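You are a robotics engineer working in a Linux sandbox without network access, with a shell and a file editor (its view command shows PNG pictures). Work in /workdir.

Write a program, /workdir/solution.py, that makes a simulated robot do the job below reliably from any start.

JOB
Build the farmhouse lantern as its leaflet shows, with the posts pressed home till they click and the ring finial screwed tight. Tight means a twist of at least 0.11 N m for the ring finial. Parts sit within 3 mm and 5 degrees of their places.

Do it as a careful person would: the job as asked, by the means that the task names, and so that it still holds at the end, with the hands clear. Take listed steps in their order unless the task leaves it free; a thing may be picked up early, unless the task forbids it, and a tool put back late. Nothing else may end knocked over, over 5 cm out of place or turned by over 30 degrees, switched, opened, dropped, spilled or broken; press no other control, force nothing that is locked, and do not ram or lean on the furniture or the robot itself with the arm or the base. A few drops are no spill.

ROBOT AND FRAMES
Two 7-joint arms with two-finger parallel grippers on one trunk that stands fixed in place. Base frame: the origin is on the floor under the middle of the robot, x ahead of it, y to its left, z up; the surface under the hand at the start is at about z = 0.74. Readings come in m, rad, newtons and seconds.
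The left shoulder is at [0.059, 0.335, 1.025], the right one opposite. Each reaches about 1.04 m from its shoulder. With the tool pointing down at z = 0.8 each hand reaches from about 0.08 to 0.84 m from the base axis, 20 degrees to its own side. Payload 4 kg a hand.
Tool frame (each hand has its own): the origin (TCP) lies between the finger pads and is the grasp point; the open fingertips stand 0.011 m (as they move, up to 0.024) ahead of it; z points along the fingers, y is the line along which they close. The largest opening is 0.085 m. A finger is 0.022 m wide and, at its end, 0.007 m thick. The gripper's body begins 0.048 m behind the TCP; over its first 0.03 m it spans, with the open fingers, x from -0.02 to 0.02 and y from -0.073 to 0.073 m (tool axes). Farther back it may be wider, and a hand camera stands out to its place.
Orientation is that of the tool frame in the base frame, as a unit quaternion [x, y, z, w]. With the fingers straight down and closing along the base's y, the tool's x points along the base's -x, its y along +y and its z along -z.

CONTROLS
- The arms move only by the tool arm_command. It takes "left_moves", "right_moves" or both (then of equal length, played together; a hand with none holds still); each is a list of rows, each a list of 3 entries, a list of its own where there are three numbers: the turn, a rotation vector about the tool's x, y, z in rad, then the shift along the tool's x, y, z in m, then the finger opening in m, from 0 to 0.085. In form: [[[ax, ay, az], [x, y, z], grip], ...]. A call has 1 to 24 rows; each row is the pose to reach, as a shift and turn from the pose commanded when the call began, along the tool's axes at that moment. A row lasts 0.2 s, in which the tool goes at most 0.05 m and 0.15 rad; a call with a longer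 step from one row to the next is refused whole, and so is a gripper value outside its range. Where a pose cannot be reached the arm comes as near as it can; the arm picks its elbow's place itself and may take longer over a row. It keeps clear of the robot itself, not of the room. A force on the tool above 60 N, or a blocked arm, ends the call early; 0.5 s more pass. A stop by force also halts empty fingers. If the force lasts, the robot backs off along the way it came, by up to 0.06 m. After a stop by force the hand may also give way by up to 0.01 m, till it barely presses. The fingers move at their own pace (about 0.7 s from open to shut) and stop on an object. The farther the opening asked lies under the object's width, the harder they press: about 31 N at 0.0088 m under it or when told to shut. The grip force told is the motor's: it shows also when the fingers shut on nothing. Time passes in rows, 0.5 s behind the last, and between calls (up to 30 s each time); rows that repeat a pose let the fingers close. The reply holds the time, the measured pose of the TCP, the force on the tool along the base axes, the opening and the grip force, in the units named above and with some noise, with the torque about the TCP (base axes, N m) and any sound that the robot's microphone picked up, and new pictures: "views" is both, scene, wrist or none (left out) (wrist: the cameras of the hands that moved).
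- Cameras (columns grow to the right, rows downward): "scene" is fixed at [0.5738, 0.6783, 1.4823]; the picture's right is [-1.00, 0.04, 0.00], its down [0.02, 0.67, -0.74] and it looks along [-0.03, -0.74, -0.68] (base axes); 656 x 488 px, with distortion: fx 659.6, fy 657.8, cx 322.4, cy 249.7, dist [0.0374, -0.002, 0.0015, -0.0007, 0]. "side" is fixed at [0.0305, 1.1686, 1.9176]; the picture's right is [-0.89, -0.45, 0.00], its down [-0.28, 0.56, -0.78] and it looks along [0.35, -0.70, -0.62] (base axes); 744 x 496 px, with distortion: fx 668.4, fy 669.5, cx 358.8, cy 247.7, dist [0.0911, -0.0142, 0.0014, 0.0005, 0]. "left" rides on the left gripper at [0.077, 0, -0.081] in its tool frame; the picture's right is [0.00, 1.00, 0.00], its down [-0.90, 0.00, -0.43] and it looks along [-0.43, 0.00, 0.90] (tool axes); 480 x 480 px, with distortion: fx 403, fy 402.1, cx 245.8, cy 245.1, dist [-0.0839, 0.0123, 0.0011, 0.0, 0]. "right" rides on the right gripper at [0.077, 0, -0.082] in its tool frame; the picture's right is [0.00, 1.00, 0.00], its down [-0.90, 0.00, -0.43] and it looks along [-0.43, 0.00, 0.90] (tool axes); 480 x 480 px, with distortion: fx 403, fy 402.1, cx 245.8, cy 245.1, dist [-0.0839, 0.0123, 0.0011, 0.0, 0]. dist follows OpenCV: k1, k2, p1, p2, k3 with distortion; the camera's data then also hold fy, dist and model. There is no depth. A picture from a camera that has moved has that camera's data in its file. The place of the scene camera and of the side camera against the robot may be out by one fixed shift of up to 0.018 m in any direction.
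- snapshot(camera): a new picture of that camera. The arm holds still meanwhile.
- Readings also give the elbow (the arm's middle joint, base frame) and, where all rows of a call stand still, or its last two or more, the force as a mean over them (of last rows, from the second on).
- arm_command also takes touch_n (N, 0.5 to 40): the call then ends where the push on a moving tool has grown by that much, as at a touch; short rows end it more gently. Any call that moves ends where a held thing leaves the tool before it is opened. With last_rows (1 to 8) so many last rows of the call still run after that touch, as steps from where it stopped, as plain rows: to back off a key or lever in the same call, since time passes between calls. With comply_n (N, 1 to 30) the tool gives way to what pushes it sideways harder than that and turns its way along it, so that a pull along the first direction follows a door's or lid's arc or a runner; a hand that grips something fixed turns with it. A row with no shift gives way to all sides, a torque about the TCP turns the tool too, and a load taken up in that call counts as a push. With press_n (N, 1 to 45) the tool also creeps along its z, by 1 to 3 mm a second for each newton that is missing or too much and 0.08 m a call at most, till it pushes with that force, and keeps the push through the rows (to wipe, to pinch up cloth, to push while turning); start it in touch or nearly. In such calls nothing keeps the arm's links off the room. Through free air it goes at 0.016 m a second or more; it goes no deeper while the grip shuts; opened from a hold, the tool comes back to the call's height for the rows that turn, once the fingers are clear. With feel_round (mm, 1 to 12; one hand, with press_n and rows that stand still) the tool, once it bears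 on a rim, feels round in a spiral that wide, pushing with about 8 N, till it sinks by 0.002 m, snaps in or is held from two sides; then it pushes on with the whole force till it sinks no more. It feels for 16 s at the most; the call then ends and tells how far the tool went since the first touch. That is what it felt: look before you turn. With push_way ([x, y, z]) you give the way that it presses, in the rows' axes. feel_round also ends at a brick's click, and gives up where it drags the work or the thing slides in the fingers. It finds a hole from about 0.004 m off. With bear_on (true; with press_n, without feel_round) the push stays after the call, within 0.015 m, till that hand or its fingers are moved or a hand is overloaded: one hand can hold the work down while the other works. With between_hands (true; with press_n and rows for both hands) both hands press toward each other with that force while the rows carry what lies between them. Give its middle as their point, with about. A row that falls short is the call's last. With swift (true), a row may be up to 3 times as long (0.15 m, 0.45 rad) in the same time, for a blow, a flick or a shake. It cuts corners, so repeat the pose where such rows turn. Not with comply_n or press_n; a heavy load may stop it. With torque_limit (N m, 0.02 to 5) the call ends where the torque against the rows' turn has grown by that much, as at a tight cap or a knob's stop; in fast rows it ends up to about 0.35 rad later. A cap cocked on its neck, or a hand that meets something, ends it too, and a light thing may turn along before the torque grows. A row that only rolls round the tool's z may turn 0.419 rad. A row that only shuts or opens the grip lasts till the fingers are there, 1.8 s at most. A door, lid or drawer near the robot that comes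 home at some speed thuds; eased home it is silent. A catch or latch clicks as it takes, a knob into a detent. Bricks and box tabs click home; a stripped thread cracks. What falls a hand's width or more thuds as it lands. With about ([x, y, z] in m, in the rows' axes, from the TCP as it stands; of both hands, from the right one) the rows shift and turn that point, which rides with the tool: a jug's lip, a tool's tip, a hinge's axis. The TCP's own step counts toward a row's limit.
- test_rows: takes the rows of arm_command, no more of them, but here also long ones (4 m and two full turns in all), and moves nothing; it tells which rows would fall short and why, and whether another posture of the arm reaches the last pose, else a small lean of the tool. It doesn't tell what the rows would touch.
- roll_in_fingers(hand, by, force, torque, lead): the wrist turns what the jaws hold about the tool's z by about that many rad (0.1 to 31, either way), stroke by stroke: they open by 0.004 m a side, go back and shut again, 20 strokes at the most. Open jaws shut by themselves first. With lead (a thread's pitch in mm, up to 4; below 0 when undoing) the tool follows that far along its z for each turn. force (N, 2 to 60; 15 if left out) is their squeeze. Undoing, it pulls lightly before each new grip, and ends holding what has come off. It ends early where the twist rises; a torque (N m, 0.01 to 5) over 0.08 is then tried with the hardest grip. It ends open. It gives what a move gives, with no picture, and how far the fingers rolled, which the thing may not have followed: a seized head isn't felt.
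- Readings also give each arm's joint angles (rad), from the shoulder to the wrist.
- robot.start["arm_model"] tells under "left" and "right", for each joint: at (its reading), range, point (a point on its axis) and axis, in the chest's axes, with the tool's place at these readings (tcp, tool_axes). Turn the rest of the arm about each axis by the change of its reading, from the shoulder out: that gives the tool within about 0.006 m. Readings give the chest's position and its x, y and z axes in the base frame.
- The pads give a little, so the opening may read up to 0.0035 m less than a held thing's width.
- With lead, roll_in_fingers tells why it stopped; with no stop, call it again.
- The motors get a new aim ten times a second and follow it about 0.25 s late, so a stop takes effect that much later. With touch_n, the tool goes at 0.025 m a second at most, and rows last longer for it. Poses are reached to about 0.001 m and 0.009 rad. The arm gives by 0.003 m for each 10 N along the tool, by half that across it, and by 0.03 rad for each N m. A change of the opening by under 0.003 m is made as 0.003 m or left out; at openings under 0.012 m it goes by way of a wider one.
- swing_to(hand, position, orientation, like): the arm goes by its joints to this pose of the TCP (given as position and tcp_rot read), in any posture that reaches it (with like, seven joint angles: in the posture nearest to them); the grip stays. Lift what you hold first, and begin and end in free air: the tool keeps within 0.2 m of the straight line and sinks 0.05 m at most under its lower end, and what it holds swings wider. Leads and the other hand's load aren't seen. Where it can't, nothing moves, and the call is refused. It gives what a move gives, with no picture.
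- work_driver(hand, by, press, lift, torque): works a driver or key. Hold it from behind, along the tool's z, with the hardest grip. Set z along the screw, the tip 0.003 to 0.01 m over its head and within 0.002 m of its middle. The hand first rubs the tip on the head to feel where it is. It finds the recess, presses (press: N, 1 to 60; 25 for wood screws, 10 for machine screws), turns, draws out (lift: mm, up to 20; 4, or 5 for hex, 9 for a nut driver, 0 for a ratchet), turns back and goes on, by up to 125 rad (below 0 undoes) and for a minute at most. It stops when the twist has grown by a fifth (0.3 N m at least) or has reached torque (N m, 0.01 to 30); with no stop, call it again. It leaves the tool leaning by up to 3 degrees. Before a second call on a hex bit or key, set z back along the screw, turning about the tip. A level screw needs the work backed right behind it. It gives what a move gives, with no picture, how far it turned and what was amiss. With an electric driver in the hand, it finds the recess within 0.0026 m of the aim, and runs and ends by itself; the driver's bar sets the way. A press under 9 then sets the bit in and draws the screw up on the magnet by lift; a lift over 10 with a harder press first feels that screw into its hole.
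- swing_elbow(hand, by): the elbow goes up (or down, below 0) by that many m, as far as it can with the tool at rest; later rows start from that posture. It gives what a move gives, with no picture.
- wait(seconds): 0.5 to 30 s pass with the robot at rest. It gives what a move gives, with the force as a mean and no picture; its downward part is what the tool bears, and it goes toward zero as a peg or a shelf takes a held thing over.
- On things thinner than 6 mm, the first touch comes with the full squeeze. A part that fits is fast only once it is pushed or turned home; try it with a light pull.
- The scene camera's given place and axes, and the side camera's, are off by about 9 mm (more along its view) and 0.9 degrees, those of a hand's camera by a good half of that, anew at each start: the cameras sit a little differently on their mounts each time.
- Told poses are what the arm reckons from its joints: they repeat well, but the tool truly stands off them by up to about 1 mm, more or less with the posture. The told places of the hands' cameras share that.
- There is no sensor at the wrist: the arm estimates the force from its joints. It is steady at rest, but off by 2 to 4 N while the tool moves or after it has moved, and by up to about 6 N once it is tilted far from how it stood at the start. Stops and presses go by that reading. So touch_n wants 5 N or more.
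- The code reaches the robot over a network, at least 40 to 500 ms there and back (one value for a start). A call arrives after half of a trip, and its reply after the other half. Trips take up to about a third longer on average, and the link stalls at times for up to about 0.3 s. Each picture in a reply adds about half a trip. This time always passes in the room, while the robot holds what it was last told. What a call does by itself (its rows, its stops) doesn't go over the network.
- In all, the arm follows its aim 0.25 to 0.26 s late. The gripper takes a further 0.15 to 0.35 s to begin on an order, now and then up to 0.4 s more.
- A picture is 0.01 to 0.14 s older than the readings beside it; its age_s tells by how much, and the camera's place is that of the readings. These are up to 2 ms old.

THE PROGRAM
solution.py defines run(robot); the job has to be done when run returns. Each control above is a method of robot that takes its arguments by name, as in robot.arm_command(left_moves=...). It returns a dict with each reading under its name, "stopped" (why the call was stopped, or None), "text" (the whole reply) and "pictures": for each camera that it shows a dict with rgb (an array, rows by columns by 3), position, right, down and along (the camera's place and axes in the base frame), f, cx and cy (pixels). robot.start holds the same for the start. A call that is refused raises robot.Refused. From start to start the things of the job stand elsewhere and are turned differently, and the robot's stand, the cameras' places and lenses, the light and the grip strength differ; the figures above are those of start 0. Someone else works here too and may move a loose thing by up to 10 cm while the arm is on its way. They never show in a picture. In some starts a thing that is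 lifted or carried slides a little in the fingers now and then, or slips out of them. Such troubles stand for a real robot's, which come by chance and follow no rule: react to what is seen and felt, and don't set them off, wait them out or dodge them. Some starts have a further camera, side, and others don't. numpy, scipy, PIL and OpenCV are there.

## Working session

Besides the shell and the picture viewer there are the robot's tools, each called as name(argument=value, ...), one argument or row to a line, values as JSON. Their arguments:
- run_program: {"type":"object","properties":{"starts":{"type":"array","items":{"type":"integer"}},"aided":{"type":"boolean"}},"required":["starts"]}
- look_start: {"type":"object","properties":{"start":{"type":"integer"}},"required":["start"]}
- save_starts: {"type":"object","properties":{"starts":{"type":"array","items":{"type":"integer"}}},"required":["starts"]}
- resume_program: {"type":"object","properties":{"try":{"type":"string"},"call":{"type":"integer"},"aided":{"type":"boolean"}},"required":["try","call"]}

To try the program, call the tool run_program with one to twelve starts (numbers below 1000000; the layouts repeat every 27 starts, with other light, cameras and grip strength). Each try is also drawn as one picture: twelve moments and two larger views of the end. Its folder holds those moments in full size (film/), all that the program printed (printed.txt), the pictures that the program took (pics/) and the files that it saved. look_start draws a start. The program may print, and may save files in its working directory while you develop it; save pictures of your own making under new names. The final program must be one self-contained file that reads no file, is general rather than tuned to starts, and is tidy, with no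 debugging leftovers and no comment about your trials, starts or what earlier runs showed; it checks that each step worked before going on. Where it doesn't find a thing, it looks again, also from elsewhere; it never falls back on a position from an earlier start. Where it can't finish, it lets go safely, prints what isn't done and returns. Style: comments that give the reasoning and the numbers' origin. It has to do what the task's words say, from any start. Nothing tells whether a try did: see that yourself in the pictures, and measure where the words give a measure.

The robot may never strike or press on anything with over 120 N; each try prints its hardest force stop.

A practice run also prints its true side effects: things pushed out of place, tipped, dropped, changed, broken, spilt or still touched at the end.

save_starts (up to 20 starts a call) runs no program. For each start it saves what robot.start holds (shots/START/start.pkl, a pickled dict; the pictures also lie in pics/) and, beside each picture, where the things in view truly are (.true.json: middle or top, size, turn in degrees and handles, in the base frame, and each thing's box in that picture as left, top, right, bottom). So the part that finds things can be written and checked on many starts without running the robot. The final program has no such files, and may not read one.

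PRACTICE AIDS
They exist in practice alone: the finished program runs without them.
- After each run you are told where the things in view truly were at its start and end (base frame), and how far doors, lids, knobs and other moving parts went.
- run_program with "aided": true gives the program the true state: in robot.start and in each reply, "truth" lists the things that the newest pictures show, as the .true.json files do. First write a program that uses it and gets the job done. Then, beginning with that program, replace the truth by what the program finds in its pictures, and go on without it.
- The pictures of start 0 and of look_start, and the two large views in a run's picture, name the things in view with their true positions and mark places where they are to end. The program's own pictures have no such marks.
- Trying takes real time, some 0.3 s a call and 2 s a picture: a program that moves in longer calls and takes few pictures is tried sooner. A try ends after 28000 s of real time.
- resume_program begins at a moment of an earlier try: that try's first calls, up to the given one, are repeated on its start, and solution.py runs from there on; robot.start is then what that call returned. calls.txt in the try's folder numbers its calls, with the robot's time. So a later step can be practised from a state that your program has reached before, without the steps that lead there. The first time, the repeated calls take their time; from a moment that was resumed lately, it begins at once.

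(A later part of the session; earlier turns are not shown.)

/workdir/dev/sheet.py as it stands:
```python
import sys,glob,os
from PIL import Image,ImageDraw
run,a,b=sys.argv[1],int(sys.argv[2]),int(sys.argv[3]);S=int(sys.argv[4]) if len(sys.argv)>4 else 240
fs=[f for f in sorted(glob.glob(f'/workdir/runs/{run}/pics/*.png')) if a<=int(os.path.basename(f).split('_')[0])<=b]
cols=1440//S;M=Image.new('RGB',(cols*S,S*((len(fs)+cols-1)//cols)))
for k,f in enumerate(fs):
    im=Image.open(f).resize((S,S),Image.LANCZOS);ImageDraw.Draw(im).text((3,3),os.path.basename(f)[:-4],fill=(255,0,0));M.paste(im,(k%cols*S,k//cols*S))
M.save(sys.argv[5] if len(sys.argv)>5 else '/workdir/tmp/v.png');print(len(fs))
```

run_program(
  starts=[353,354,357,359,360,361,362,364,365,366,368,371],
)

```text
start 353: the program ran to its end; ended at 1626 s after 750 calls; force stops 0; side effects: none; picture: runs/036_start353/film.png
truly, at the start (base frame, m): candle holder middle [0.521, -0.323, 0.762], turned 165.0 degrees; boxwood candle ring middle [0.684, -0.282, 0.757], turned -80.0 degrees; pillar candle middle [0.736, -0.175, 0.788], turned -105.0 degrees; cross panel middle [0.525, 0.205, 0.813], turned -90.0 degrees; cross panel middle [0.59, 0.205, 0.813], turned -90.0 degrees; cross panel middle [0.655, 0.205, 0.813], turned -90.0 degrees; cross panel middle [0.72, 0.205, 0.813], turned -90.0 degrees; top frame middle [0.742, -0.494, 0.759], turned 157.0 degrees; lantern roof middle [0.552, -0.499, 0.79], turned 105.0 degrees; roof disc middle [0.505, 0.003, 0.762], turned -90.0 degrees; corner post middle [0.525, 0.075, 0.83], turned -90.0 degrees; corner post middle [0.59, 0.075, 0.83], turned -90.0 degrees; corner post middle [0.655, 0.075, 0.83], turned -90.0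 degrees; corner post middle [0.72, 0.075, 0.83], turned -90.0 degrees; ring finial middle [0.596, -0.284, 0.756], turned 32.0 degrees; lantern base middle [0.61, -0.115, 0.761], turned -90.0 degrees
truly, at the end (base frame, m): candle holder middle [0.61, -0.115, 0.774], turned 177.0 degrees; boxwood candle ring middle [0.61, -0.115, 0.781], turned -64.0 degrees; pillar candle middle [0.61, -0.115, 0.804], turned -106.0 degrees; cross panel middle [0.662, -0.115, 0.837], turned -90.0 degrees; cross panel middle [0.558, -0.114, 0.837], turned -90.0 degrees; cross panel middle [0.61, -0.063, 0.837], turned 0.0 degrees; cross panel middle [0.609, -0.167, 0.837], turned 0.0 degrees; top frame middle [0.61, -0.115, 0.909], turned 179.0 degrees; lantern roof middle [0.61, -0.115, 0.949], turned 88.0 degrees; roof disc middle [0.609, -0.116, 0.978], turned -32.0 degrees; corner post middle [0.559, -0.062, 0.838], turned -90.0 degrees; corner post middle [0.558, -0.166, 0.838], turned -90.0 degrees; corner post middle [0.663, -0.063, 0.838], turned -91.0 degrees; corner post middle [0.662, -0.167, 0.838], turned -90.0 degrees; ring finial middle [0.61, -0.115, 1.01], turned 105.0 degrees
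done: finding the parts
done: candle holder
done: wreath
done: centring the wreath
done: candle
done: making room round the base
done: post 1
done: pressing post 1 home
done: post 2
done: pressing post 2 home
done: post 3
done: pressing post 3 home
done: post 4
done: pressing post 4 home
done: panel 1
done: panel 2
done: panel 3
done: panel 4
done: top frame
done: roof
done: disc
done: ring finial
The lantern is built.

start 354: the program ran to its end; ended at 1463 s after 680 calls; force stops 0; side effects: none; picture: runs/036_start354/film.png
truly, at the start (base frame, m): candle holder middle [0.534, -0.233, 0.762], turned 167.0 degrees; boxwood candle ring middle [0.63, -0.205, 0.757], turned -90.0 degrees; pillar candle middle [0.742, -0.148, 0.788], turned -173.0 degrees; cross panel middle [0.525, 0.305, 0.813], turned -90.0 degrees; cross panel middle [0.59, 0.305, 0.813], turned -90.0 degrees; cross panel middle [0.655, 0.305, 0.813], turned -90.0 degrees; cross panel middle [0.72, 0.305, 0.813], turned -90.0 degrees; top frame middle [0.68, -0.389, 0.76], turned 6.0 degrees; lantern roof middle [0.45, -0.355, 0.788], turned -78.0 degrees; roof disc middle [0.505, 0.103, 0.762], turned -90.0 degrees; corner post middle [0.525, 0.175, 0.83], turned -90.0 degrees; corner post middle [0.59, 0.175, 0.83], turned -90.0 degrees; corner post middle [0.655, 0.175, 0.83], turned -90.0 degrees; corner post middle [0.72, 0.175, 0.83], turned -90.0 degrees; ring finial middle [0.572, -0.315, 0.756], turned 121.0 degrees; lantern base middle [0.61, -0.015, 0.761], turned -90.0 degrees
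truly, at the end (base frame, m): candle holder middle [0.611, -0.015, 0.774], turned -178.0 degrees; boxwood candle ring middle [0.612, -0.014, 0.781], turned -61.0 degrees; pillar candle middle [0.61, -0.015, 0.804], turned -159.0 degrees; cross panel middle [0.558, -0.014, 0.837], turned -90.0 degrees; cross panel middle [0.612, 0.037, 0.837], turned 0.0 degrees; cross panel middle [0.61, -0.067, 0.837], turned 0.0 degrees; cross panel middle [0.663, -0.015, 0.837], turned -90.0 degrees; top frame middle [0.611, -0.015, 0.909], turned -1.0 degrees; lantern roof middle [0.611, -0.015, 0.949], turned 178.0 degrees; roof disc middle [0.611, -0.015, 0.978], turned -121.0 degrees; corner post middle [0.559, 0.037, 0.838], turned -90.0 degrees; corner post middle [0.663, 0.037, 0.838], turned -90.0 degrees; corner post middle [0.559, -0.067, 0.838], turned -90.0 degrees; corner post middle [0.663, -0.067, 0.838], turned -90.0 degrees; ring finial middle [0.611, -0.015, 1.01], turned 119.0 degrees
done: finding the parts
done: candle holder
done: wreath
done: centring the wreath
done: candle
done: making room round the base
done: post 1
done: pressing post 1 home
done: post 2
done: pressing post 2 home
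done: post 3
done: pressing post 3 home
done: post 4
done: pressing post 4 home
done: panel 1
done: panel 2
done: panel 3
done: panel 4
done: top frame
done: roof
done: disc
done: ring finial
The lantern is built.

start 357: the program ran to its end; ended at 1254 s after 674 calls; force stops 0; side effects: none; picture: runs/036_start357/film.png
truly, at the start (base frame, m): candle holder middle [0.508, -0.236, 0.762], turned -105.0 degrees; boxwood candle ring middle [0.63, -0.205, 0.757], turned -90.0 degrees; pillar candle middle [0.737, -0.063, 0.788], turned -83.0 degrees; cross panel middle [0.525, 0.305, 0.813], turned -90.0 degrees; cross panel middle [0.59, 0.305, 0.813], turned -90.0 degrees; cross panel middle [0.655, 0.305, 0.813], turned -90.0 degrees; cross panel middle [0.72, 0.305, 0.813], turned -90.0 degrees; top frame middle [0.762, -0.356, 0.76], turned -11.0 degrees; lantern roof middle [0.47, -0.389, 0.79], turned 89.0 degrees; roof disc middle [0.505, 0.103, 0.762], turned -90.0 degrees; corner post middle [0.525, 0.175, 0.83], turned -90.0 degrees; corner post middle [0.59, 0.175, 0.83], turned -90.0 degrees; corner post middle [0.655, 0.175, 0.83], turned -90.0 degrees; corner post middle [0.72, 0.175, 0.83], turned -90.0 degrees; ring finial middle [0.604, -0.335, 0.756], turned 129.0 degrees; lantern base middle [0.61, -0.015, 0.761], turned -90.0 degrees
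truly, at the end (base frame, m): candle holder middle [0.611, -0.016, 0.774], turned -91.0 degrees; boxwood candle ring middle [0.61, -0.015, 0.781], turned -61.0 degrees; pillar candle middle [0.61, -0.016, 0.804], turned -82.0 degrees; cross panel middle [0.558, -0.015, 0.837], turned -90.0 degrees; cross panel middle [0.61, 0.036, 0.837], turned 0.0 degrees; cross panel middle [0.61, -0.068, 0.837], turned 0.0 degrees; cross panel middle [0.662, -0.016, 0.837], turned -90.0 degrees; top frame middle [0.61, -0.015, 0.909], turned -1.0 degrees; lantern roof middle [0.61, -0.015, 0.949], turned 88.0 degrees; roof disc middle [0.611, -0.016, 0.978], turned -122.0 degrees; corner post middle [0.559, 0.037, 0.838], turned -90.0 degrees; corner post middle [0.663, 0.037, 0.838], turned -90.0 degrees; corner post middle [0.558, -0.067, 0.838], turned -90.0 degrees; corner post middle [0.662, -0.067, 0.838], turned -91.0 degrees; ring finial middle [0.61, -0.015, 1.01], turned 115.0 degrees
done: finding the parts
done: candle holder
done: wreath
done: centring the wreath
done: candle
done: making room round the base
done: post 1
done: pressing post 1 home
done: post 2
done: pressing post 2 home
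done: post 3
done: pressing post 3 home
done: post 4
done: pressing post 4 home
done: panel 1
done: panel 2
done: panel 3
done: panel 4
done: top frame
done: roof
done: disc
done: ring finial
The lantern is built.

start 359: the program ran to its end; ended at 1714 s after 750 calls; force stops 0; side effects: none; picture: runs/036_start359/film.png
truly, at the start (base frame, m): candle holder middle [0.534, -0.291, 0.762], turned -114.0 degrees; boxwood candle ring middle [0.742, -0.256, 0.757], turned 116.0 degrees; pillar candle middle [0.802, -0.103, 0.788], turned -150.0 degrees; cross panel middle [0.575, 0.255, 0.813], turned -90.0 degrees; cross panel middle [0.64, 0.255, 0.813], turned -90.0 degrees; cross panel middle [0.705, 0.255, 0.813], turned -90.0 degrees; cross panel middle [0.77, 0.255, 0.813], turned -90.0 degrees; top frame middle [0.795, -0.441, 0.759], turned -16.0 degrees; lantern roof middle [0.595, -0.42, 0.79], turned 144.0 degrees; roof disc middle [0.555, 0.053, 0.762], turned -90.0 degrees; corner post middle [0.575, 0.125, 0.83], turned -90.0 degrees; corner post middle [0.64, 0.125, 0.83], turned -90.0 degrees; corner post middle [0.705, 0.125, 0.83], turned -90.0 degrees; corner post middle [0.77, 0.125, 0.83], turned -90.0 degrees; ring finial middle [0.59, -0.18, 0.756], turned -18.0 degrees; lantern base middle [0.66, -0.065, 0.761], turned -90.0 degrees
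truly, at the end (base frame, m): candle holder middle [0.66, -0.066, 0.774], turned -84.0 degrees; boxwood candle ring middle [0.659, -0.065, 0.781], turned 132.0 degrees; pillar candle middle [0.659, -0.065, 0.804], turned -135.0 degrees; cross panel middle [0.712, -0.065, 0.837], turned -91.0 degrees; cross panel middle [0.66, -0.013, 0.837], turned 0.0 degrees; cross panel middle [0.659, -0.118, 0.837], turned 0.0 degrees; cross panel middle [0.608, -0.066, 0.837], turned -90.0 degrees; top frame middle [0.659, -0.066, 0.909], turned 0.0 degrees; lantern roof middle [0.659, -0.066, 0.949], turned 179.0 degrees; roof disc middle [0.659, -0.066, 0.978], turned -46.0 degrees; corner post middle [0.608, -0.013, 0.838], turned -90.0 degrees; corner post middle [0.608, -0.117, 0.838], turned -90.0 degrees; corner post middle [0.712, -0.013, 0.838], turned -91.0 degrees; corner post middle [0.712, -0.117, 0.838], turned -90.0 degrees; ring finial middle [0.659, -0.066, 1.01], turned 95.0 degrees
done: finding the parts
candle holder: the candle holder is no longer where it was
done: candle holder
done: wreath
done: centring the wreath
done: candle
done: making room round the base
done: post 1
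done: pressing post 1 home
post 2: the post doesn't sit right
done: post 2
done: pressing post 2 home
done: post 3
done: pressing post 3 home
done: post 4
done: pressing post 4 home
done: panel 1
done: panel 2
done: panel 3
done: panel 4
done: top frame
done: roof
done: disc
done: ring finial
The lantern is built.

start 360: the program ran to its end; ended at 1677 s after 804 calls; force stops 0; side effects: none; picture: runs/036_start360/film.png
truly, at the start (base frame, m): candle holder middle [0.49, -0.2, 0.762], turned 149.0 degrees; boxwood candle ring middle [0.739, -0.18, 0.757], turned -94.0 degrees; pillar candle middle [0.724, 0.02, 0.788], turned -148.0 degrees; cross panel middle [0.525, 0.305, 0.813], turned -90.0 degrees; cross panel middle [0.59, 0.305, 0.813], turned -90.0 degrees; cross panel middle [0.655, 0.305, 0.813], turned -90.0 degrees; cross panel middle [0.72, 0.305, 0.813], turned -90.0 degrees; top frame middle [0.652, -0.379, 0.761], turned 41.0 degrees; lantern roof middle [0.466, -0.338, 0.79], turned 71.0 degrees; roof disc middle [0.505, 0.103, 0.762], turned -90.0 degrees; corner post middle [0.525, 0.175, 0.83], turned -90.0 degrees; corner post middle [0.59, 0.175, 0.83], turned -90.0 degrees; corner post middle [0.655, 0.175, 0.83], turned -90.0 degrees; corner post middle [0.72, 0.175, 0.83], turned -90.0 degrees; ring finial middle [0.487, -0.099, 0.756], turned -147.0 degrees; lantern base middle [0.61, -0.015, 0.761], turned -90.0 degrees
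truly, at the end (base frame, m): candle holder middle [0.612, -0.015, 0.774], turned 168.0 degrees; boxwood candle ring middle [0.61, -0.013, 0.781], turned -93.0 degrees; pillar candle middle [0.611, -0.014, 0.804], turned -148.0 degrees; cross panel middle [0.559, -0.015, 0.837], turned -90.0 degrees; cross panel middle [0.611, 0.037, 0.837], turned -1.0 degrees; cross panel middle [0.61, -0.067, 0.837], turned 0.0 degrees; cross panel middle [0.663, -0.015, 0.837], turned -90.0 degrees; top frame middle [0.611, -0.014, 0.909], turned 90.0 degrees; lantern roof middle [0.611, -0.014, 0.949], turned 89.0 degrees; roof disc middle [0.612, -0.013, 0.978], turned -120.0 degrees; corner post middle [0.559, 0.037, 0.838], turned -90.0 degrees; corner post middle [0.663, 0.037, 0.838], turned -90.0 degrees; corner post middle [0.559, -0.067, 0.838], turned -90.0 degrees; corner post middle [0.663, -0.067, 0.838], turned -90.0 degrees; ring finial middle [0.611, -0.014, 1.01], turned 58.0 degrees
done: finding the parts
candle holder: the candle holder is no longer where it was
done: candle holder
done: wreath
done: centring the wreath
done: candle
done: making room round the base
done: post 1
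done: pressing post 1 home
done: post 2
done: pressing post 2 home
done: post 3
done: pressing post 3 home
done: post 4
done: pressing post 4 home
done: panel 1
done: panel 2
done: panel 3
done: panel 4
done: top frame
roof: stopped (right hand): the held thing left the tool; the commanded pose is now the measured one
roof: stopped (right hand): the held thing left the tool; the commanded pose is now the measured one
done: roof
done: disc
done: ring finial
The lantern is built.

start 361: the program ran to its end; ended at 927 s after 328 calls; force stops 0; side effects: none; picture: runs/036_start361/film.png
truly, at the start (base frame, m): candle holder middle [0.459, -0.157, 0.761], turned -154.0 degrees; boxwood candle ring middle [0.63, -0.205, 0.757], turned -90.0 degrees; pillar candle middle [0.737, -0.105, 0.788], turned -173.0 degrees; cross panel middle [0.525, 0.305, 0.813], turned -90.0 degrees; cross panel middle [0.59, 0.305, 0.813], turned -90.0 degrees; cross panel middle [0.655, 0.305, 0.813], turned -90.0 degrees; cross panel middle [0.72, 0.305, 0.813], turned -90.0 degrees; top frame middle [0.804, -0.346, 0.754], turned 73.0 degrees; lantern roof middle [0.477, -0.352, 0.79], turned -145.0 degrees; roof disc middle [0.505, 0.103, 0.762], turned -90.0 degrees; corner post middle [0.525, 0.175, 0.83], turned -90.0 degrees; corner post middle [0.59, 0.175, 0.83], turned -90.0 degrees; corner post middle [0.655, 0.175, 0.83], turned -90.0 degrees; corner post middle [0.72, 0.175, 0.83], turned -90.0 degrees; ring finial middle [0.61, -0.118, 0.756], turned 177.0 degrees; lantern base middle [0.61, -0.015, 0.761], turned -90.0 degrees
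truly, at the end (base frame, m): candle holder middle [0.61, -0.015, 0.774], turned 153.0 degrees; boxwood candle ring middle [0.61, -0.016, 0.781], turned -90.0 degrees; pillar candle middle [0.737, -0.105, 0.788], turned -173.0 degrees; cross panel middle [0.525, 0.305, 0.813], turned -90.0 degrees; cross panel middle [0.59, 0.305, 0.813], turned -90.0 degrees; cross panel middle [0.655, 0.305, 0.813], turned -90.0 degrees; cross panel middle [0.72, 0.305, 0.813], turned -90.0 degrees; top frame middle [0.804, -0.346, 0.754], turned 73.0 degrees; lantern roof middle [0.477, -0.352, 0.79], turned -145.0 degrees; roof disc middle [0.505, 0.103, 0.762], turned -90.0 degrees; corner post middle [0.525, 0.175, 0.83], turned -90.0 degrees; corner post middle [0.59, 0.175, 0.83], turned -90.0 degrees; corner post middle [0.655, 0.175, 0.83], turned -90.0 degrees; corner post middle [0.72, 0.175, 0.83], turned -90.0 degrees; ring finial middle [0.61, -0.118, 0.756], turned 177.0 degrees
done: finding the parts
done: candle holder
done: wreath
done: centring the wreath
candle: the candle is no longer where it was
candle: no hand gets at the candle
candle: no hand gets at the candle
candle: no hand gets at the candle
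candle: no hand gets at the candle
candle: no hand gets at the candle
candle: no hand gets at the candle
candle: no hand gets at the candle
candle: no hand gets at the candle
candle: no hand gets at the candle
Not done: candle, and the steps after it.

start 362: the program ran to its end; ended at 1220 s after 674 calls; force stops 0; side effects: none; picture: runs/036_start362/film.png
truly, at the start (base frame, m): candle holder middle [0.477, -0.206, 0.762], turned 1.0 degrees; boxwood candle ring middle [0.665, -0.217, 0.757], turned 21.0 degrees; pillar candle middle [0.753, -0.088, 0.788], turned -28.0 degrees; cross panel middle [0.525, 0.305, 0.813], turned -90.0 degrees; cross panel middle [0.59, 0.305, 0.813], turned -90.0 degrees; cross panel middle [0.655, 0.305, 0.813], turned -90.0 degrees; cross panel middle [0.72, 0.305, 0.813], turned -90.0 degrees; top frame middle [0.764, -0.383, 0.759], turned -147.0 degrees; lantern roof middle [0.481, -0.328, 0.79], turned 71.0 degrees; roof disc middle [0.505, 0.103, 0.762], turned -90.0 degrees; corner post middle [0.525, 0.175, 0.83], turned -90.0 degrees; corner post middle [0.59, 0.175, 0.83], turned -90.0 degrees; corner post middle [0.655, 0.175, 0.83], turned -90.0 degrees; corner post middle [0.72, 0.175, 0.83], turned -90.0 degrees; ring finial middle [0.463, -0.131, 0.752], turned 89.0 degrees; lantern base middle [0.61, -0.015, 0.761], turned -90.0 degrees
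truly, at the end (base frame, m): candle holder middle [0.61, -0.015, 0.774], turned 16.0 degrees; boxwood candle ring middle [0.611, -0.015, 0.781], turned 49.0 degrees; pillar candle middle [0.61, -0.015, 0.804], turned -16.0 degrees; cross panel middle [0.559, -0.014, 0.837], turned -90.0 degrees; cross panel middle [0.61, -0.067, 0.837], turned 0.0 degrees; cross panel middle [0.611, 0.037, 0.837], turned 0.0 degrees; cross panel middle [0.663, -0.015, 0.837], turned -90.0 degrees; top frame middle [0.61, -0.015, 0.909], turned 179.0 degrees; lantern roof middle [0.61, -0.015, 0.949], turned 88.0 degrees; roof disc middle [0.61, -0.015, 0.978], turned -108.0 degrees; corner post middle [0.559, 0.037, 0.838], turned -89.0 degrees; corner post middle [0.663, 0.037, 0.838], turned -90.0 degrees; corner post middle [0.558, -0.067, 0.838], turned -90.0 degrees; corner post middle [0.662, -0.067, 0.838], turned -90.0 degrees; ring finial middle [0.61, -0.015, 1.01], turned 61.0 degrees
done: finding the parts
done: candle holder
done: wreath
done: centring the wreath
done: candle
done: making room round the base
done: post 1
done: pressing post 1 home
done: post 2
done: pressing post 2 home
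done: post 3
done: pressing post 3 home
done: post 4
done: pressing post 4 home
done: panel 1
done: panel 2
done: panel 3
done: panel 4
done: top frame
done: roof
done: disc
done: ring finial
The lantern is built.

start 364: the program ran to its end; ended at 1579 s after 772 calls; force stops 0; side effects: none; picture: runs/036_start364/film.png
truly, at the start (base frame, m): candle holder middle [0.525, -0.286, 0.762], turned -64.0 degrees; boxwood candle ring middle [0.724, -0.247, 0.757], turned -10.0 degrees; pillar candle middle [0.784, -0.118, 0.788], turned -21.0 degrees; cross panel middle [0.575, 0.255, 0.813], turned -90.0 degrees; cross panel middle [0.64, 0.255, 0.813], turned -90.0 degrees; cross panel middle [0.705, 0.255, 0.813], turned -90.0 degrees; cross panel middle [0.77, 0.255, 0.813], turned -90.0 degrees; top frame middle [0.749, -0.494, 0.758], turned 39.0 degrees; lantern roof middle [0.549, -0.497, 0.789], turned -129.0 degrees; roof disc middle [0.555, 0.053, 0.762], turned -90.0 degrees; corner post middle [0.575, 0.125, 0.83], turned -90.0 degrees; corner post middle [0.64, 0.125, 0.83], turned -90.0 degrees; corner post middle [0.705, 0.125, 0.83], turned -90.0 degrees; corner post middle [0.77, 0.125, 0.83], turned -90.0 degrees; ring finial middle [0.528, -0.189, 0.756], turned -146.0 degrees; lantern base middle [0.66, -0.065, 0.761], turned -90.0 degrees
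truly, at the end (base frame, m): candle holder middle [0.659, -0.065, 0.774], turned -33.0 degrees; boxwood candle ring middle [0.661, -0.065, 0.781], turned 48.0 degrees; pillar candle middle [0.659, -0.066, 0.804], turned -6.0 degrees; cross panel middle [0.712, -0.066, 0.837], turned -90.0 degrees; cross panel middle [0.661, -0.013, 0.837], turned -1.0 degrees; cross panel middle [0.66, -0.117, 0.837], turned 0.0 degrees; cross panel middle [0.608, -0.066, 0.837], turned -90.0 degrees; top frame middle [0.66, -0.065, 0.909], turned 89.0 degrees; lantern roof middle [0.66, -0.065, 0.949], turned -92.0 degrees; roof disc middle [0.661, -0.066, 0.978], turned -47.0 degrees; corner post middle [0.608, -0.013, 0.838], turned -90.0 degrees; corner post middle [0.608, -0.117, 0.838], turned -90.0 degrees; corner post middle [0.712, -0.013, 0.838], turned -91.0 degrees; corner post middle [0.712, -0.117, 0.838], turned -90.0 degrees; ring finial middle [0.66, -0.065, 1.01], turned 95.0 degrees
done: finding the parts
done: candle holder
wreath: the wreath is no longer where it was
done: wreath
done: centring the wreath
done: candle
done: making room round the base
done: post 1
done: pressing post 1 home
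done: post 2
done: pressing post 2 home
done: post 3
done: pressing post 3 home
done: post 4
done: pressing post 4 home
done: panel 1
done: panel 2
done: panel 3
done: panel 4
top frame: stopped (right hand): the held thing left the tool; the commanded pose is now the measured one
done: top frame
done: roof
done: disc
done: ring finial
The lantern is built.

start 365: the program ran to its end; ended at 1635 s after 825 calls; force stops 0; side effects: none; picture: runs/036_start365/film.png
truly, at the start (base frame, m): candle holder middle [0.57, -0.255, 0.762], turned -90.0 degrees; boxwood candle ring middle [0.68, -0.255, 0.757], turned -90.0 degrees; pillar candle middle [0.785, -0.224, 0.788], turned 83.0 degrees; cross panel middle [0.575, 0.255, 0.813], turned -90.0 degrees; cross panel middle [0.64, 0.255, 0.813], turned -90.0 degrees; cross panel middle [0.705, 0.255, 0.813], turned -90.0 degrees; cross panel middle [0.77, 0.255, 0.813], turned -90.0 degrees; top frame middle [0.841, -0.432, 0.757], turned 157.0 degrees; lantern roof middle [0.638, -0.418, 0.79], turned -88.0 degrees; roof disc middle [0.555, 0.053, 0.762], turned -90.0 degrees; corner post middle [0.575, 0.125, 0.83], turned -90.0 degrees; corner post middle [0.64, 0.125, 0.83], turned -90.0 degrees; corner post middle [0.705, 0.125, 0.83], turned -90.0 degrees; corner post middle [0.77, 0.125, 0.83], turned -90.0 degrees; ring finial middle [0.582, -0.183, 0.756], turned -94.0 degrees; lantern base middle [0.66, -0.065, 0.761], turned -90.0 degrees
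truly, at the end (base frame, m): candle holder middle [0.66, -0.066, 0.774], turned -62.0 degrees; boxwood candle ring middle [0.66, -0.064, 0.781], turned -74.0 degrees; pillar candle middle [0.66, -0.066, 0.804], turned 111.0 degrees; cross panel middle [0.712, -0.065, 0.837], turned -90.0 degrees; cross panel middle [0.659, -0.117, 0.837], turned -1.0 degrees; cross panel middle [0.607, -0.066, 0.837], turned -90.0 degrees; cross panel middle [0.661, -0.013, 0.837], turned 0.0 degrees; top frame middle [0.66, -0.066, 0.909], turned 179.0 degrees; lantern roof middle [0.66, -0.066, 0.949], turned -92.0 degrees; roof disc middle [0.66, -0.066, 0.978], turned -46.0 degrees; corner post middle [0.608, -0.013, 0.838], turned -91.0 degrees; corner post middle [0.608, -0.117, 0.838], turned -90.0 degrees; corner post middle [0.712, -0.014, 0.838], turned -90.0 degrees; corner post middle [0.712, -0.118, 0.838], turned -89.0 degrees; ring finial middle [0.66, -0.066, 1.01], turned 98.0 degrees
done: finding the parts
done: candle holder
done: wreath
done: centring the wreath
done: candle
done: making room round the base
done: post 1
done: pressing post 1 home
done: post 2
done: pressing post 2 home
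done: post 3
done: pressing post 3 home
done: post 4
done: pressing post 4 home
done: panel 1
panel 2: the panel is no longer where it was
done: panel 2
done: panel 3
done: panel 4
done: top frame
roof: the roof is no longer where it was
done: roof
done: disc
done: ring finial
The lantern is built.

start 366: the program ran to its end; ended at 1330 s after 695 calls; force stops 0; side effects: none; picture: runs/036_start366/film.png
truly, at the start (base frame, m): candle holder middle [0.555, -0.274, 0.762], turned 150.0 degrees; boxwood candle ring middle [0.675, -0.215, 0.757], turned -131.0 degrees; pillar candle middle [0.789, -0.276, 0.788], turned -139.0 degrees; cross panel middle [0.575, 0.255, 0.813], turned -90.0 degrees; cross panel middle [0.64, 0.255, 0.813], turned -90.0 degrees; cross panel middle [0.705, 0.255, 0.813], turned -90.0 degrees; cross panel middle [0.77, 0.255, 0.813], turned -90.0 degrees; top frame middle [0.818, -0.412, 0.759], turned -159.0 degrees; lantern roof middle [0.582, -0.465, 0.79], turned 42.0 degrees; roof disc middle [0.555, 0.053, 0.762], turned -90.0 degrees; corner post middle [0.575, 0.125, 0.83], turned -90.0 degrees; corner post middle [0.64, 0.125, 0.83], turned -90.0 degrees; corner post middle [0.705, 0.125, 0.83], turned -90.0 degrees; corner post middle [0.77, 0.125, 0.83], turned -90.0 degrees; ring finial middle [0.546, -0.129, 0.756], turned -111.0 degrees; lantern base middle [0.66, -0.065, 0.761], turned -90.0 degrees
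truly, at the end (base frame, m): candle holder middle [0.661, -0.065, 0.774], turned 166.0 degrees; boxwood candle ring middle [0.661, -0.066, 0.781], turned -117.0 degrees; pillar candle middle [0.66, -0.065, 0.804], turned -111.0 degrees; cross panel middle [0.712, -0.065, 0.837], turned -90.0 degrees; cross panel middle [0.66, -0.013, 0.837], turned 0.0 degrees; cross panel middle [0.66, -0.118, 0.837], turned 0.0 degrees; cross panel middle [0.608, -0.065, 0.837], turned -90.0 degrees; top frame middle [0.66, -0.065, 0.909], turned -91.0 degrees; lantern roof middle [0.66, -0.065, 0.949], turned 88.0 degrees; roof disc middle [0.66, -0.066, 0.978], turned -47.0 degrees; corner post middle [0.608, -0.013, 0.838], turned -90.0 degrees; corner post middle [0.608, -0.117, 0.838], turned -90.0 degrees; corner post middle [0.712, -0.013, 0.838], turned -91.0 degrees; corner post middle [0.712, -0.117, 0.838], turned -90.0 degrees; ring finial middle [0.66, -0.065, 1.01], turned 106.0 degrees
done: finding the parts
done: candle holder
done: wreath
done: centring the wreath
done: candle
done: making room round the base
done: post 1
done: pressing post 1 home
done: post 2
done: pressing post 2 home
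done: post 3
done: pressing post 3 home
done: post 4
done: pressing post 4 home
done: panel 1
done: panel 2
done: panel 3
done: panel 4
done: top frame
done: roof
done: disc
done: ring finial
The lantern is built.

start 368: the program ran to its end; ended at 2044 s after 886 calls; force stops 0; side effects: none; picture: runs/036_start368/film.png
truly, at the start (base frame, m): candle holder middle [0.543, -0.334, 0.762], turned 88.0 degrees; boxwood candle ring middle [0.694, -0.258, 0.757], turned 36.0 degrees; pillar candle middle [0.735, -0.035, 0.788], turned -20.0 degrees; cross panel middle [0.525, 0.205, 0.813], turned -90.0 degrees; cross panel middle [0.59, 0.205, 0.813], turned -90.0 degrees; cross panel middle [0.655, 0.205, 0.813], turned -90.0 degrees; cross panel middle [0.72, 0.205, 0.813], turned -90.0 degrees; top frame middle [0.779, -0.432, 0.758], turned 119.0 degrees; lantern roof middle [0.522, -0.483, 0.79], turned 28.0 degrees; roof disc middle [0.505, 0.003, 0.762], turned -90.0 degrees; corner post middle [0.525, 0.075, 0.83], turned -90.0 degrees; corner post middle [0.59, 0.075, 0.83], turned -90.0 degrees; corner post middle [0.655, 0.075, 0.83], turned -90.0 degrees; corner post middle [0.72, 0.075, 0.83], turned -90.0 degrees; ring finial middle [0.645, -0.396, 0.756], turned -23.0 degrees; lantern base middle [0.61, -0.115, 0.761], turned -90.0 degrees
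truly, at the end (base frame, m): candle holder middle [0.61, -0.116, 0.774], turned 103.0 degrees; boxwood candle ring middle [0.611, -0.115, 0.781], turned 50.0 degrees; pillar candle middle [0.61, -0.116, 0.804], turned -4.0 degrees; cross panel middle [0.663, -0.116, 0.837], turned -91.0 degrees; cross panel middle [0.559, -0.116, 0.837], turned -90.0 degrees; cross panel middle [0.612, -0.063, 0.837], turned 0.0 degrees; cross panel middle [0.611, -0.167, 0.837], turned 0.0 degrees; top frame middle [0.612, -0.116, 0.909], turned 90.0 degrees; lantern roof middle [0.612, -0.116, 0.949], turned 89.0 degrees; roof disc middle [0.612, -0.116, 0.978], turned -45.0 degrees; corner post middle [0.559, -0.063, 0.838], turned -91.0 degrees; corner post middle [0.559, -0.167, 0.838], turned 179.0 degrees; corner post middle [0.663, -0.063, 0.838], turned -91.0 degrees; corner post middle [0.663, -0.167, 0.838], turned -90.0 degrees; ring finial middle [0.612, -0.116, 1.01], turned 109.0 degrees
done: finding the parts
done: candle holder
done: wreath
done: centring the wreath
done: candle
done: making room round the base
done: post 1
done: pressing post 1 home
done: post 2
done: pressing post 2 home
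done: post 3
done: pressing post 3 home
done: post 4
done: pressing post 4 home
panel 1: the panel doesn't sit right
panel 1: the panel is no longer where it was
done: panel 1
done: panel 2
done: panel 3
done: panel 4
done: top frame
done: roof
done: disc
ring finial: stopped in row 1 (right hand): the held thing left the tool; the commanded pose is now the measured one
ring finial: the left hand has no clear way
done: ring finial
The lantern is built.

start 371: the program ran to its end; ended at 1481 s after 743 calls; force stops 0; side effects: none; picture: runs/036_start371/film.png
truly, at the start (base frame, m): candle holder middle [0.52, -0.255, 0.762], turned -90.0 degrees; boxwood candle ring middle [0.628, -0.21, 0.757], turned 176.0 degrees; pillar candle middle [0.725, -0.211, 0.788], turned -119.0 degrees; cross panel middle [0.525, 0.255, 0.813], turned -90.0 degrees; cross panel middle [0.59, 0.255, 0.813], turned -90.0 degrees; cross panel middle [0.655, 0.255, 0.813], turned -90.0 degrees; cross panel middle [0.72, 0.255, 0.813], turned -90.0 degrees; top frame middle [0.743, -0.49, 0.757], turned -137.0 degrees; lantern roof middle [0.487, -0.38, 0.79], turned -173.0 degrees; roof disc middle [0.505, 0.053, 0.762], turned -90.0 degrees; corner post middle [0.525, 0.125, 0.83], turned -90.0 degrees; corner post middle [0.59, 0.125, 0.83], turned -90.0 degrees; corner post middle [0.655, 0.125, 0.83], turned -90.0 degrees; corner post middle [0.72, 0.125, 0.83], turned -90.0 degrees; ring finial middle [0.496, -0.163, 0.758], turned -25.0 degrees; lantern base middle [0.61, -0.065, 0.761], turned -90.0 degrees
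truly, at the end (base frame, m): candle holder middle [0.611, -0.065, 0.774], turned -71.0 degrees; boxwood candle ring middle [0.611, -0.066, 0.781], turned -169.0 degrees; pillar candle middle [0.611, -0.065, 0.804], turned -104.0 degrees; cross panel middle [0.559, -0.065, 0.837], turned -90.0 degrees; cross panel middle [0.61, -0.013, 0.837], turned 0.0 degrees; cross panel middle [0.61, -0.117, 0.837], turned 0.0 degrees; cross panel middle [0.662, -0.064, 0.837], turned -90.0 degrees; top frame middle [0.61, -0.065, 0.909], turned -90.0 degrees; lantern roof middle [0.61, -0.065, 0.949], turned 179.0 degrees; roof disc middle [0.609, -0.064, 0.978], turned -30.0 degrees; corner post middle [0.559, -0.013, 0.838], turned -90.0 degrees; corner post middle [0.663, -0.013, 0.838], turned -90.0 degrees; corner post middle [0.559, -0.117, 0.838], turned -90.0 degrees; corner post middle [0.663, -0.117, 0.838], turned -90.0 degrees; ring finial middle [0.61, -0.065, 1.01], turned -174.0 degrees
done: finding the parts
done: candle holder
done: wreath
done: centring the wreath
done: candle
making room round the base: the left hand has no clear way
making room round the base: the left hand has no clear way
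done: making room round the base
done: post 1
done: pressing post 1 home
done: post 2
done: pressing post 2 home
done: post 3
done: pressing post 3 home
done: post 4
done: pressing post 4 home
done: panel 1
done: panel 2
done: panel 3
done: panel 4
done: top frame
done: roof
done: disc
done: ring finial
The lantern is built.
```

```bash
cd /workdir && cp solution.py old/solution_036.py && cp -r src old/src_036 && ls runs/036_start361/pics | grep png | tr '\n' ' ' && python3 dev/sheet.py 036_start361 0 230 240 tmp/v1.png
```

```text
000_left.png 000_right.png 000_scene.png 000_side.png 005_right.png 008_right.png 015_left.png 022_right.png 028_right.png 035_left.png 045_left.png 048_right.png 053_right.png 056_left.png 060_right.png 062_right.png 065_left.png 070_right.png 074_right.png 077_left.png 082_right.png 088_right.png 091_left.png 100_right.png 102_right.png 104_right.png 110_right.png 111_left.png 114_right.png 115_left.png 118_right.png 119_left.png 122_right.png 123_left.png 129_right.png 131_right.png 133_right.png 138_right.png 139_left.png 142_right.png 143_left.png 146_right.png 147_left.png 150_right.png 151_left.png 161_right.png 162_left.png 175_left.png 177_left.png 187_right.png 193_right.png 198_left.png 201_left.png 207_left.png 220_right.png 227_right.png 230_left.png 234_left.png 240_left.png 252_right.png 258_right.png 264_right.png 270_right.png 277_right.png 282_right.png 285_left.png 288_left.png 294_left.png 306_right.png 312_right.png 318_right.png 325_right.png 331_right.png 337_right.png 341_left.png 343_left.png 350_left.png 361_right.png 367_right.png 57
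```

View /workdir/tmp/v1.png

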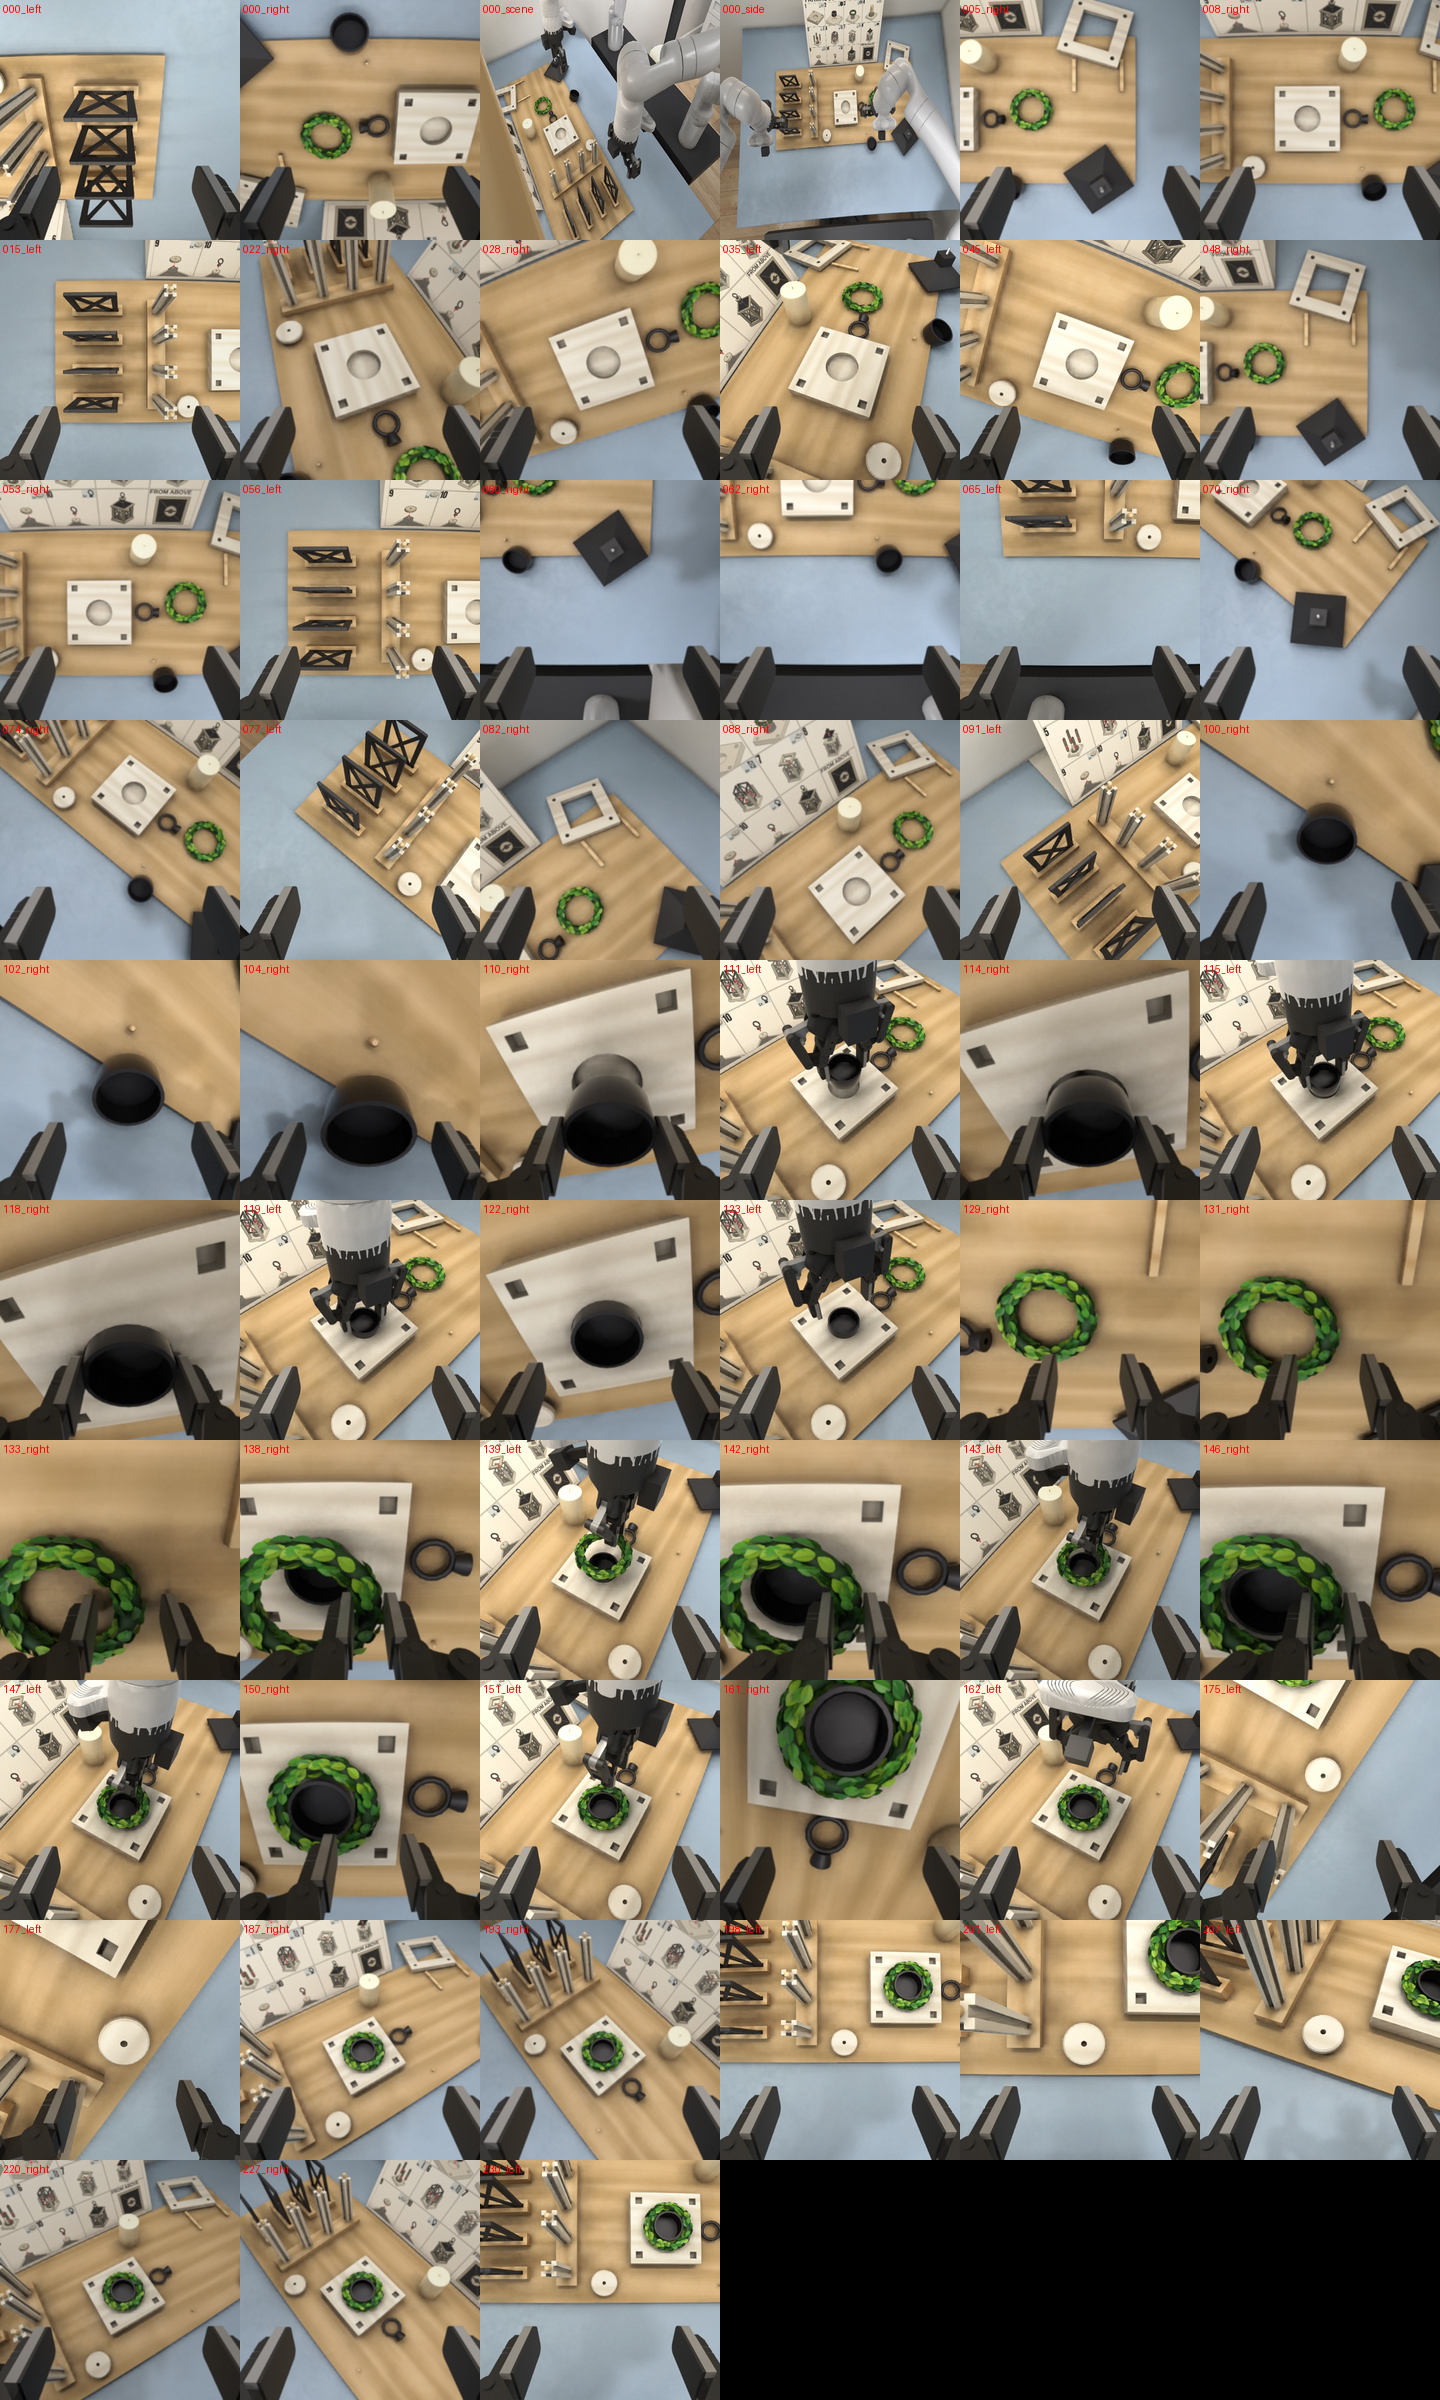

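save_starts(
  starts=[361],
)

```text
shots/361: start.pkl, pics/000_scene.true.json, pics/000_right.true.json, pics/000_left.true.json, pics/000_side.true.json
```

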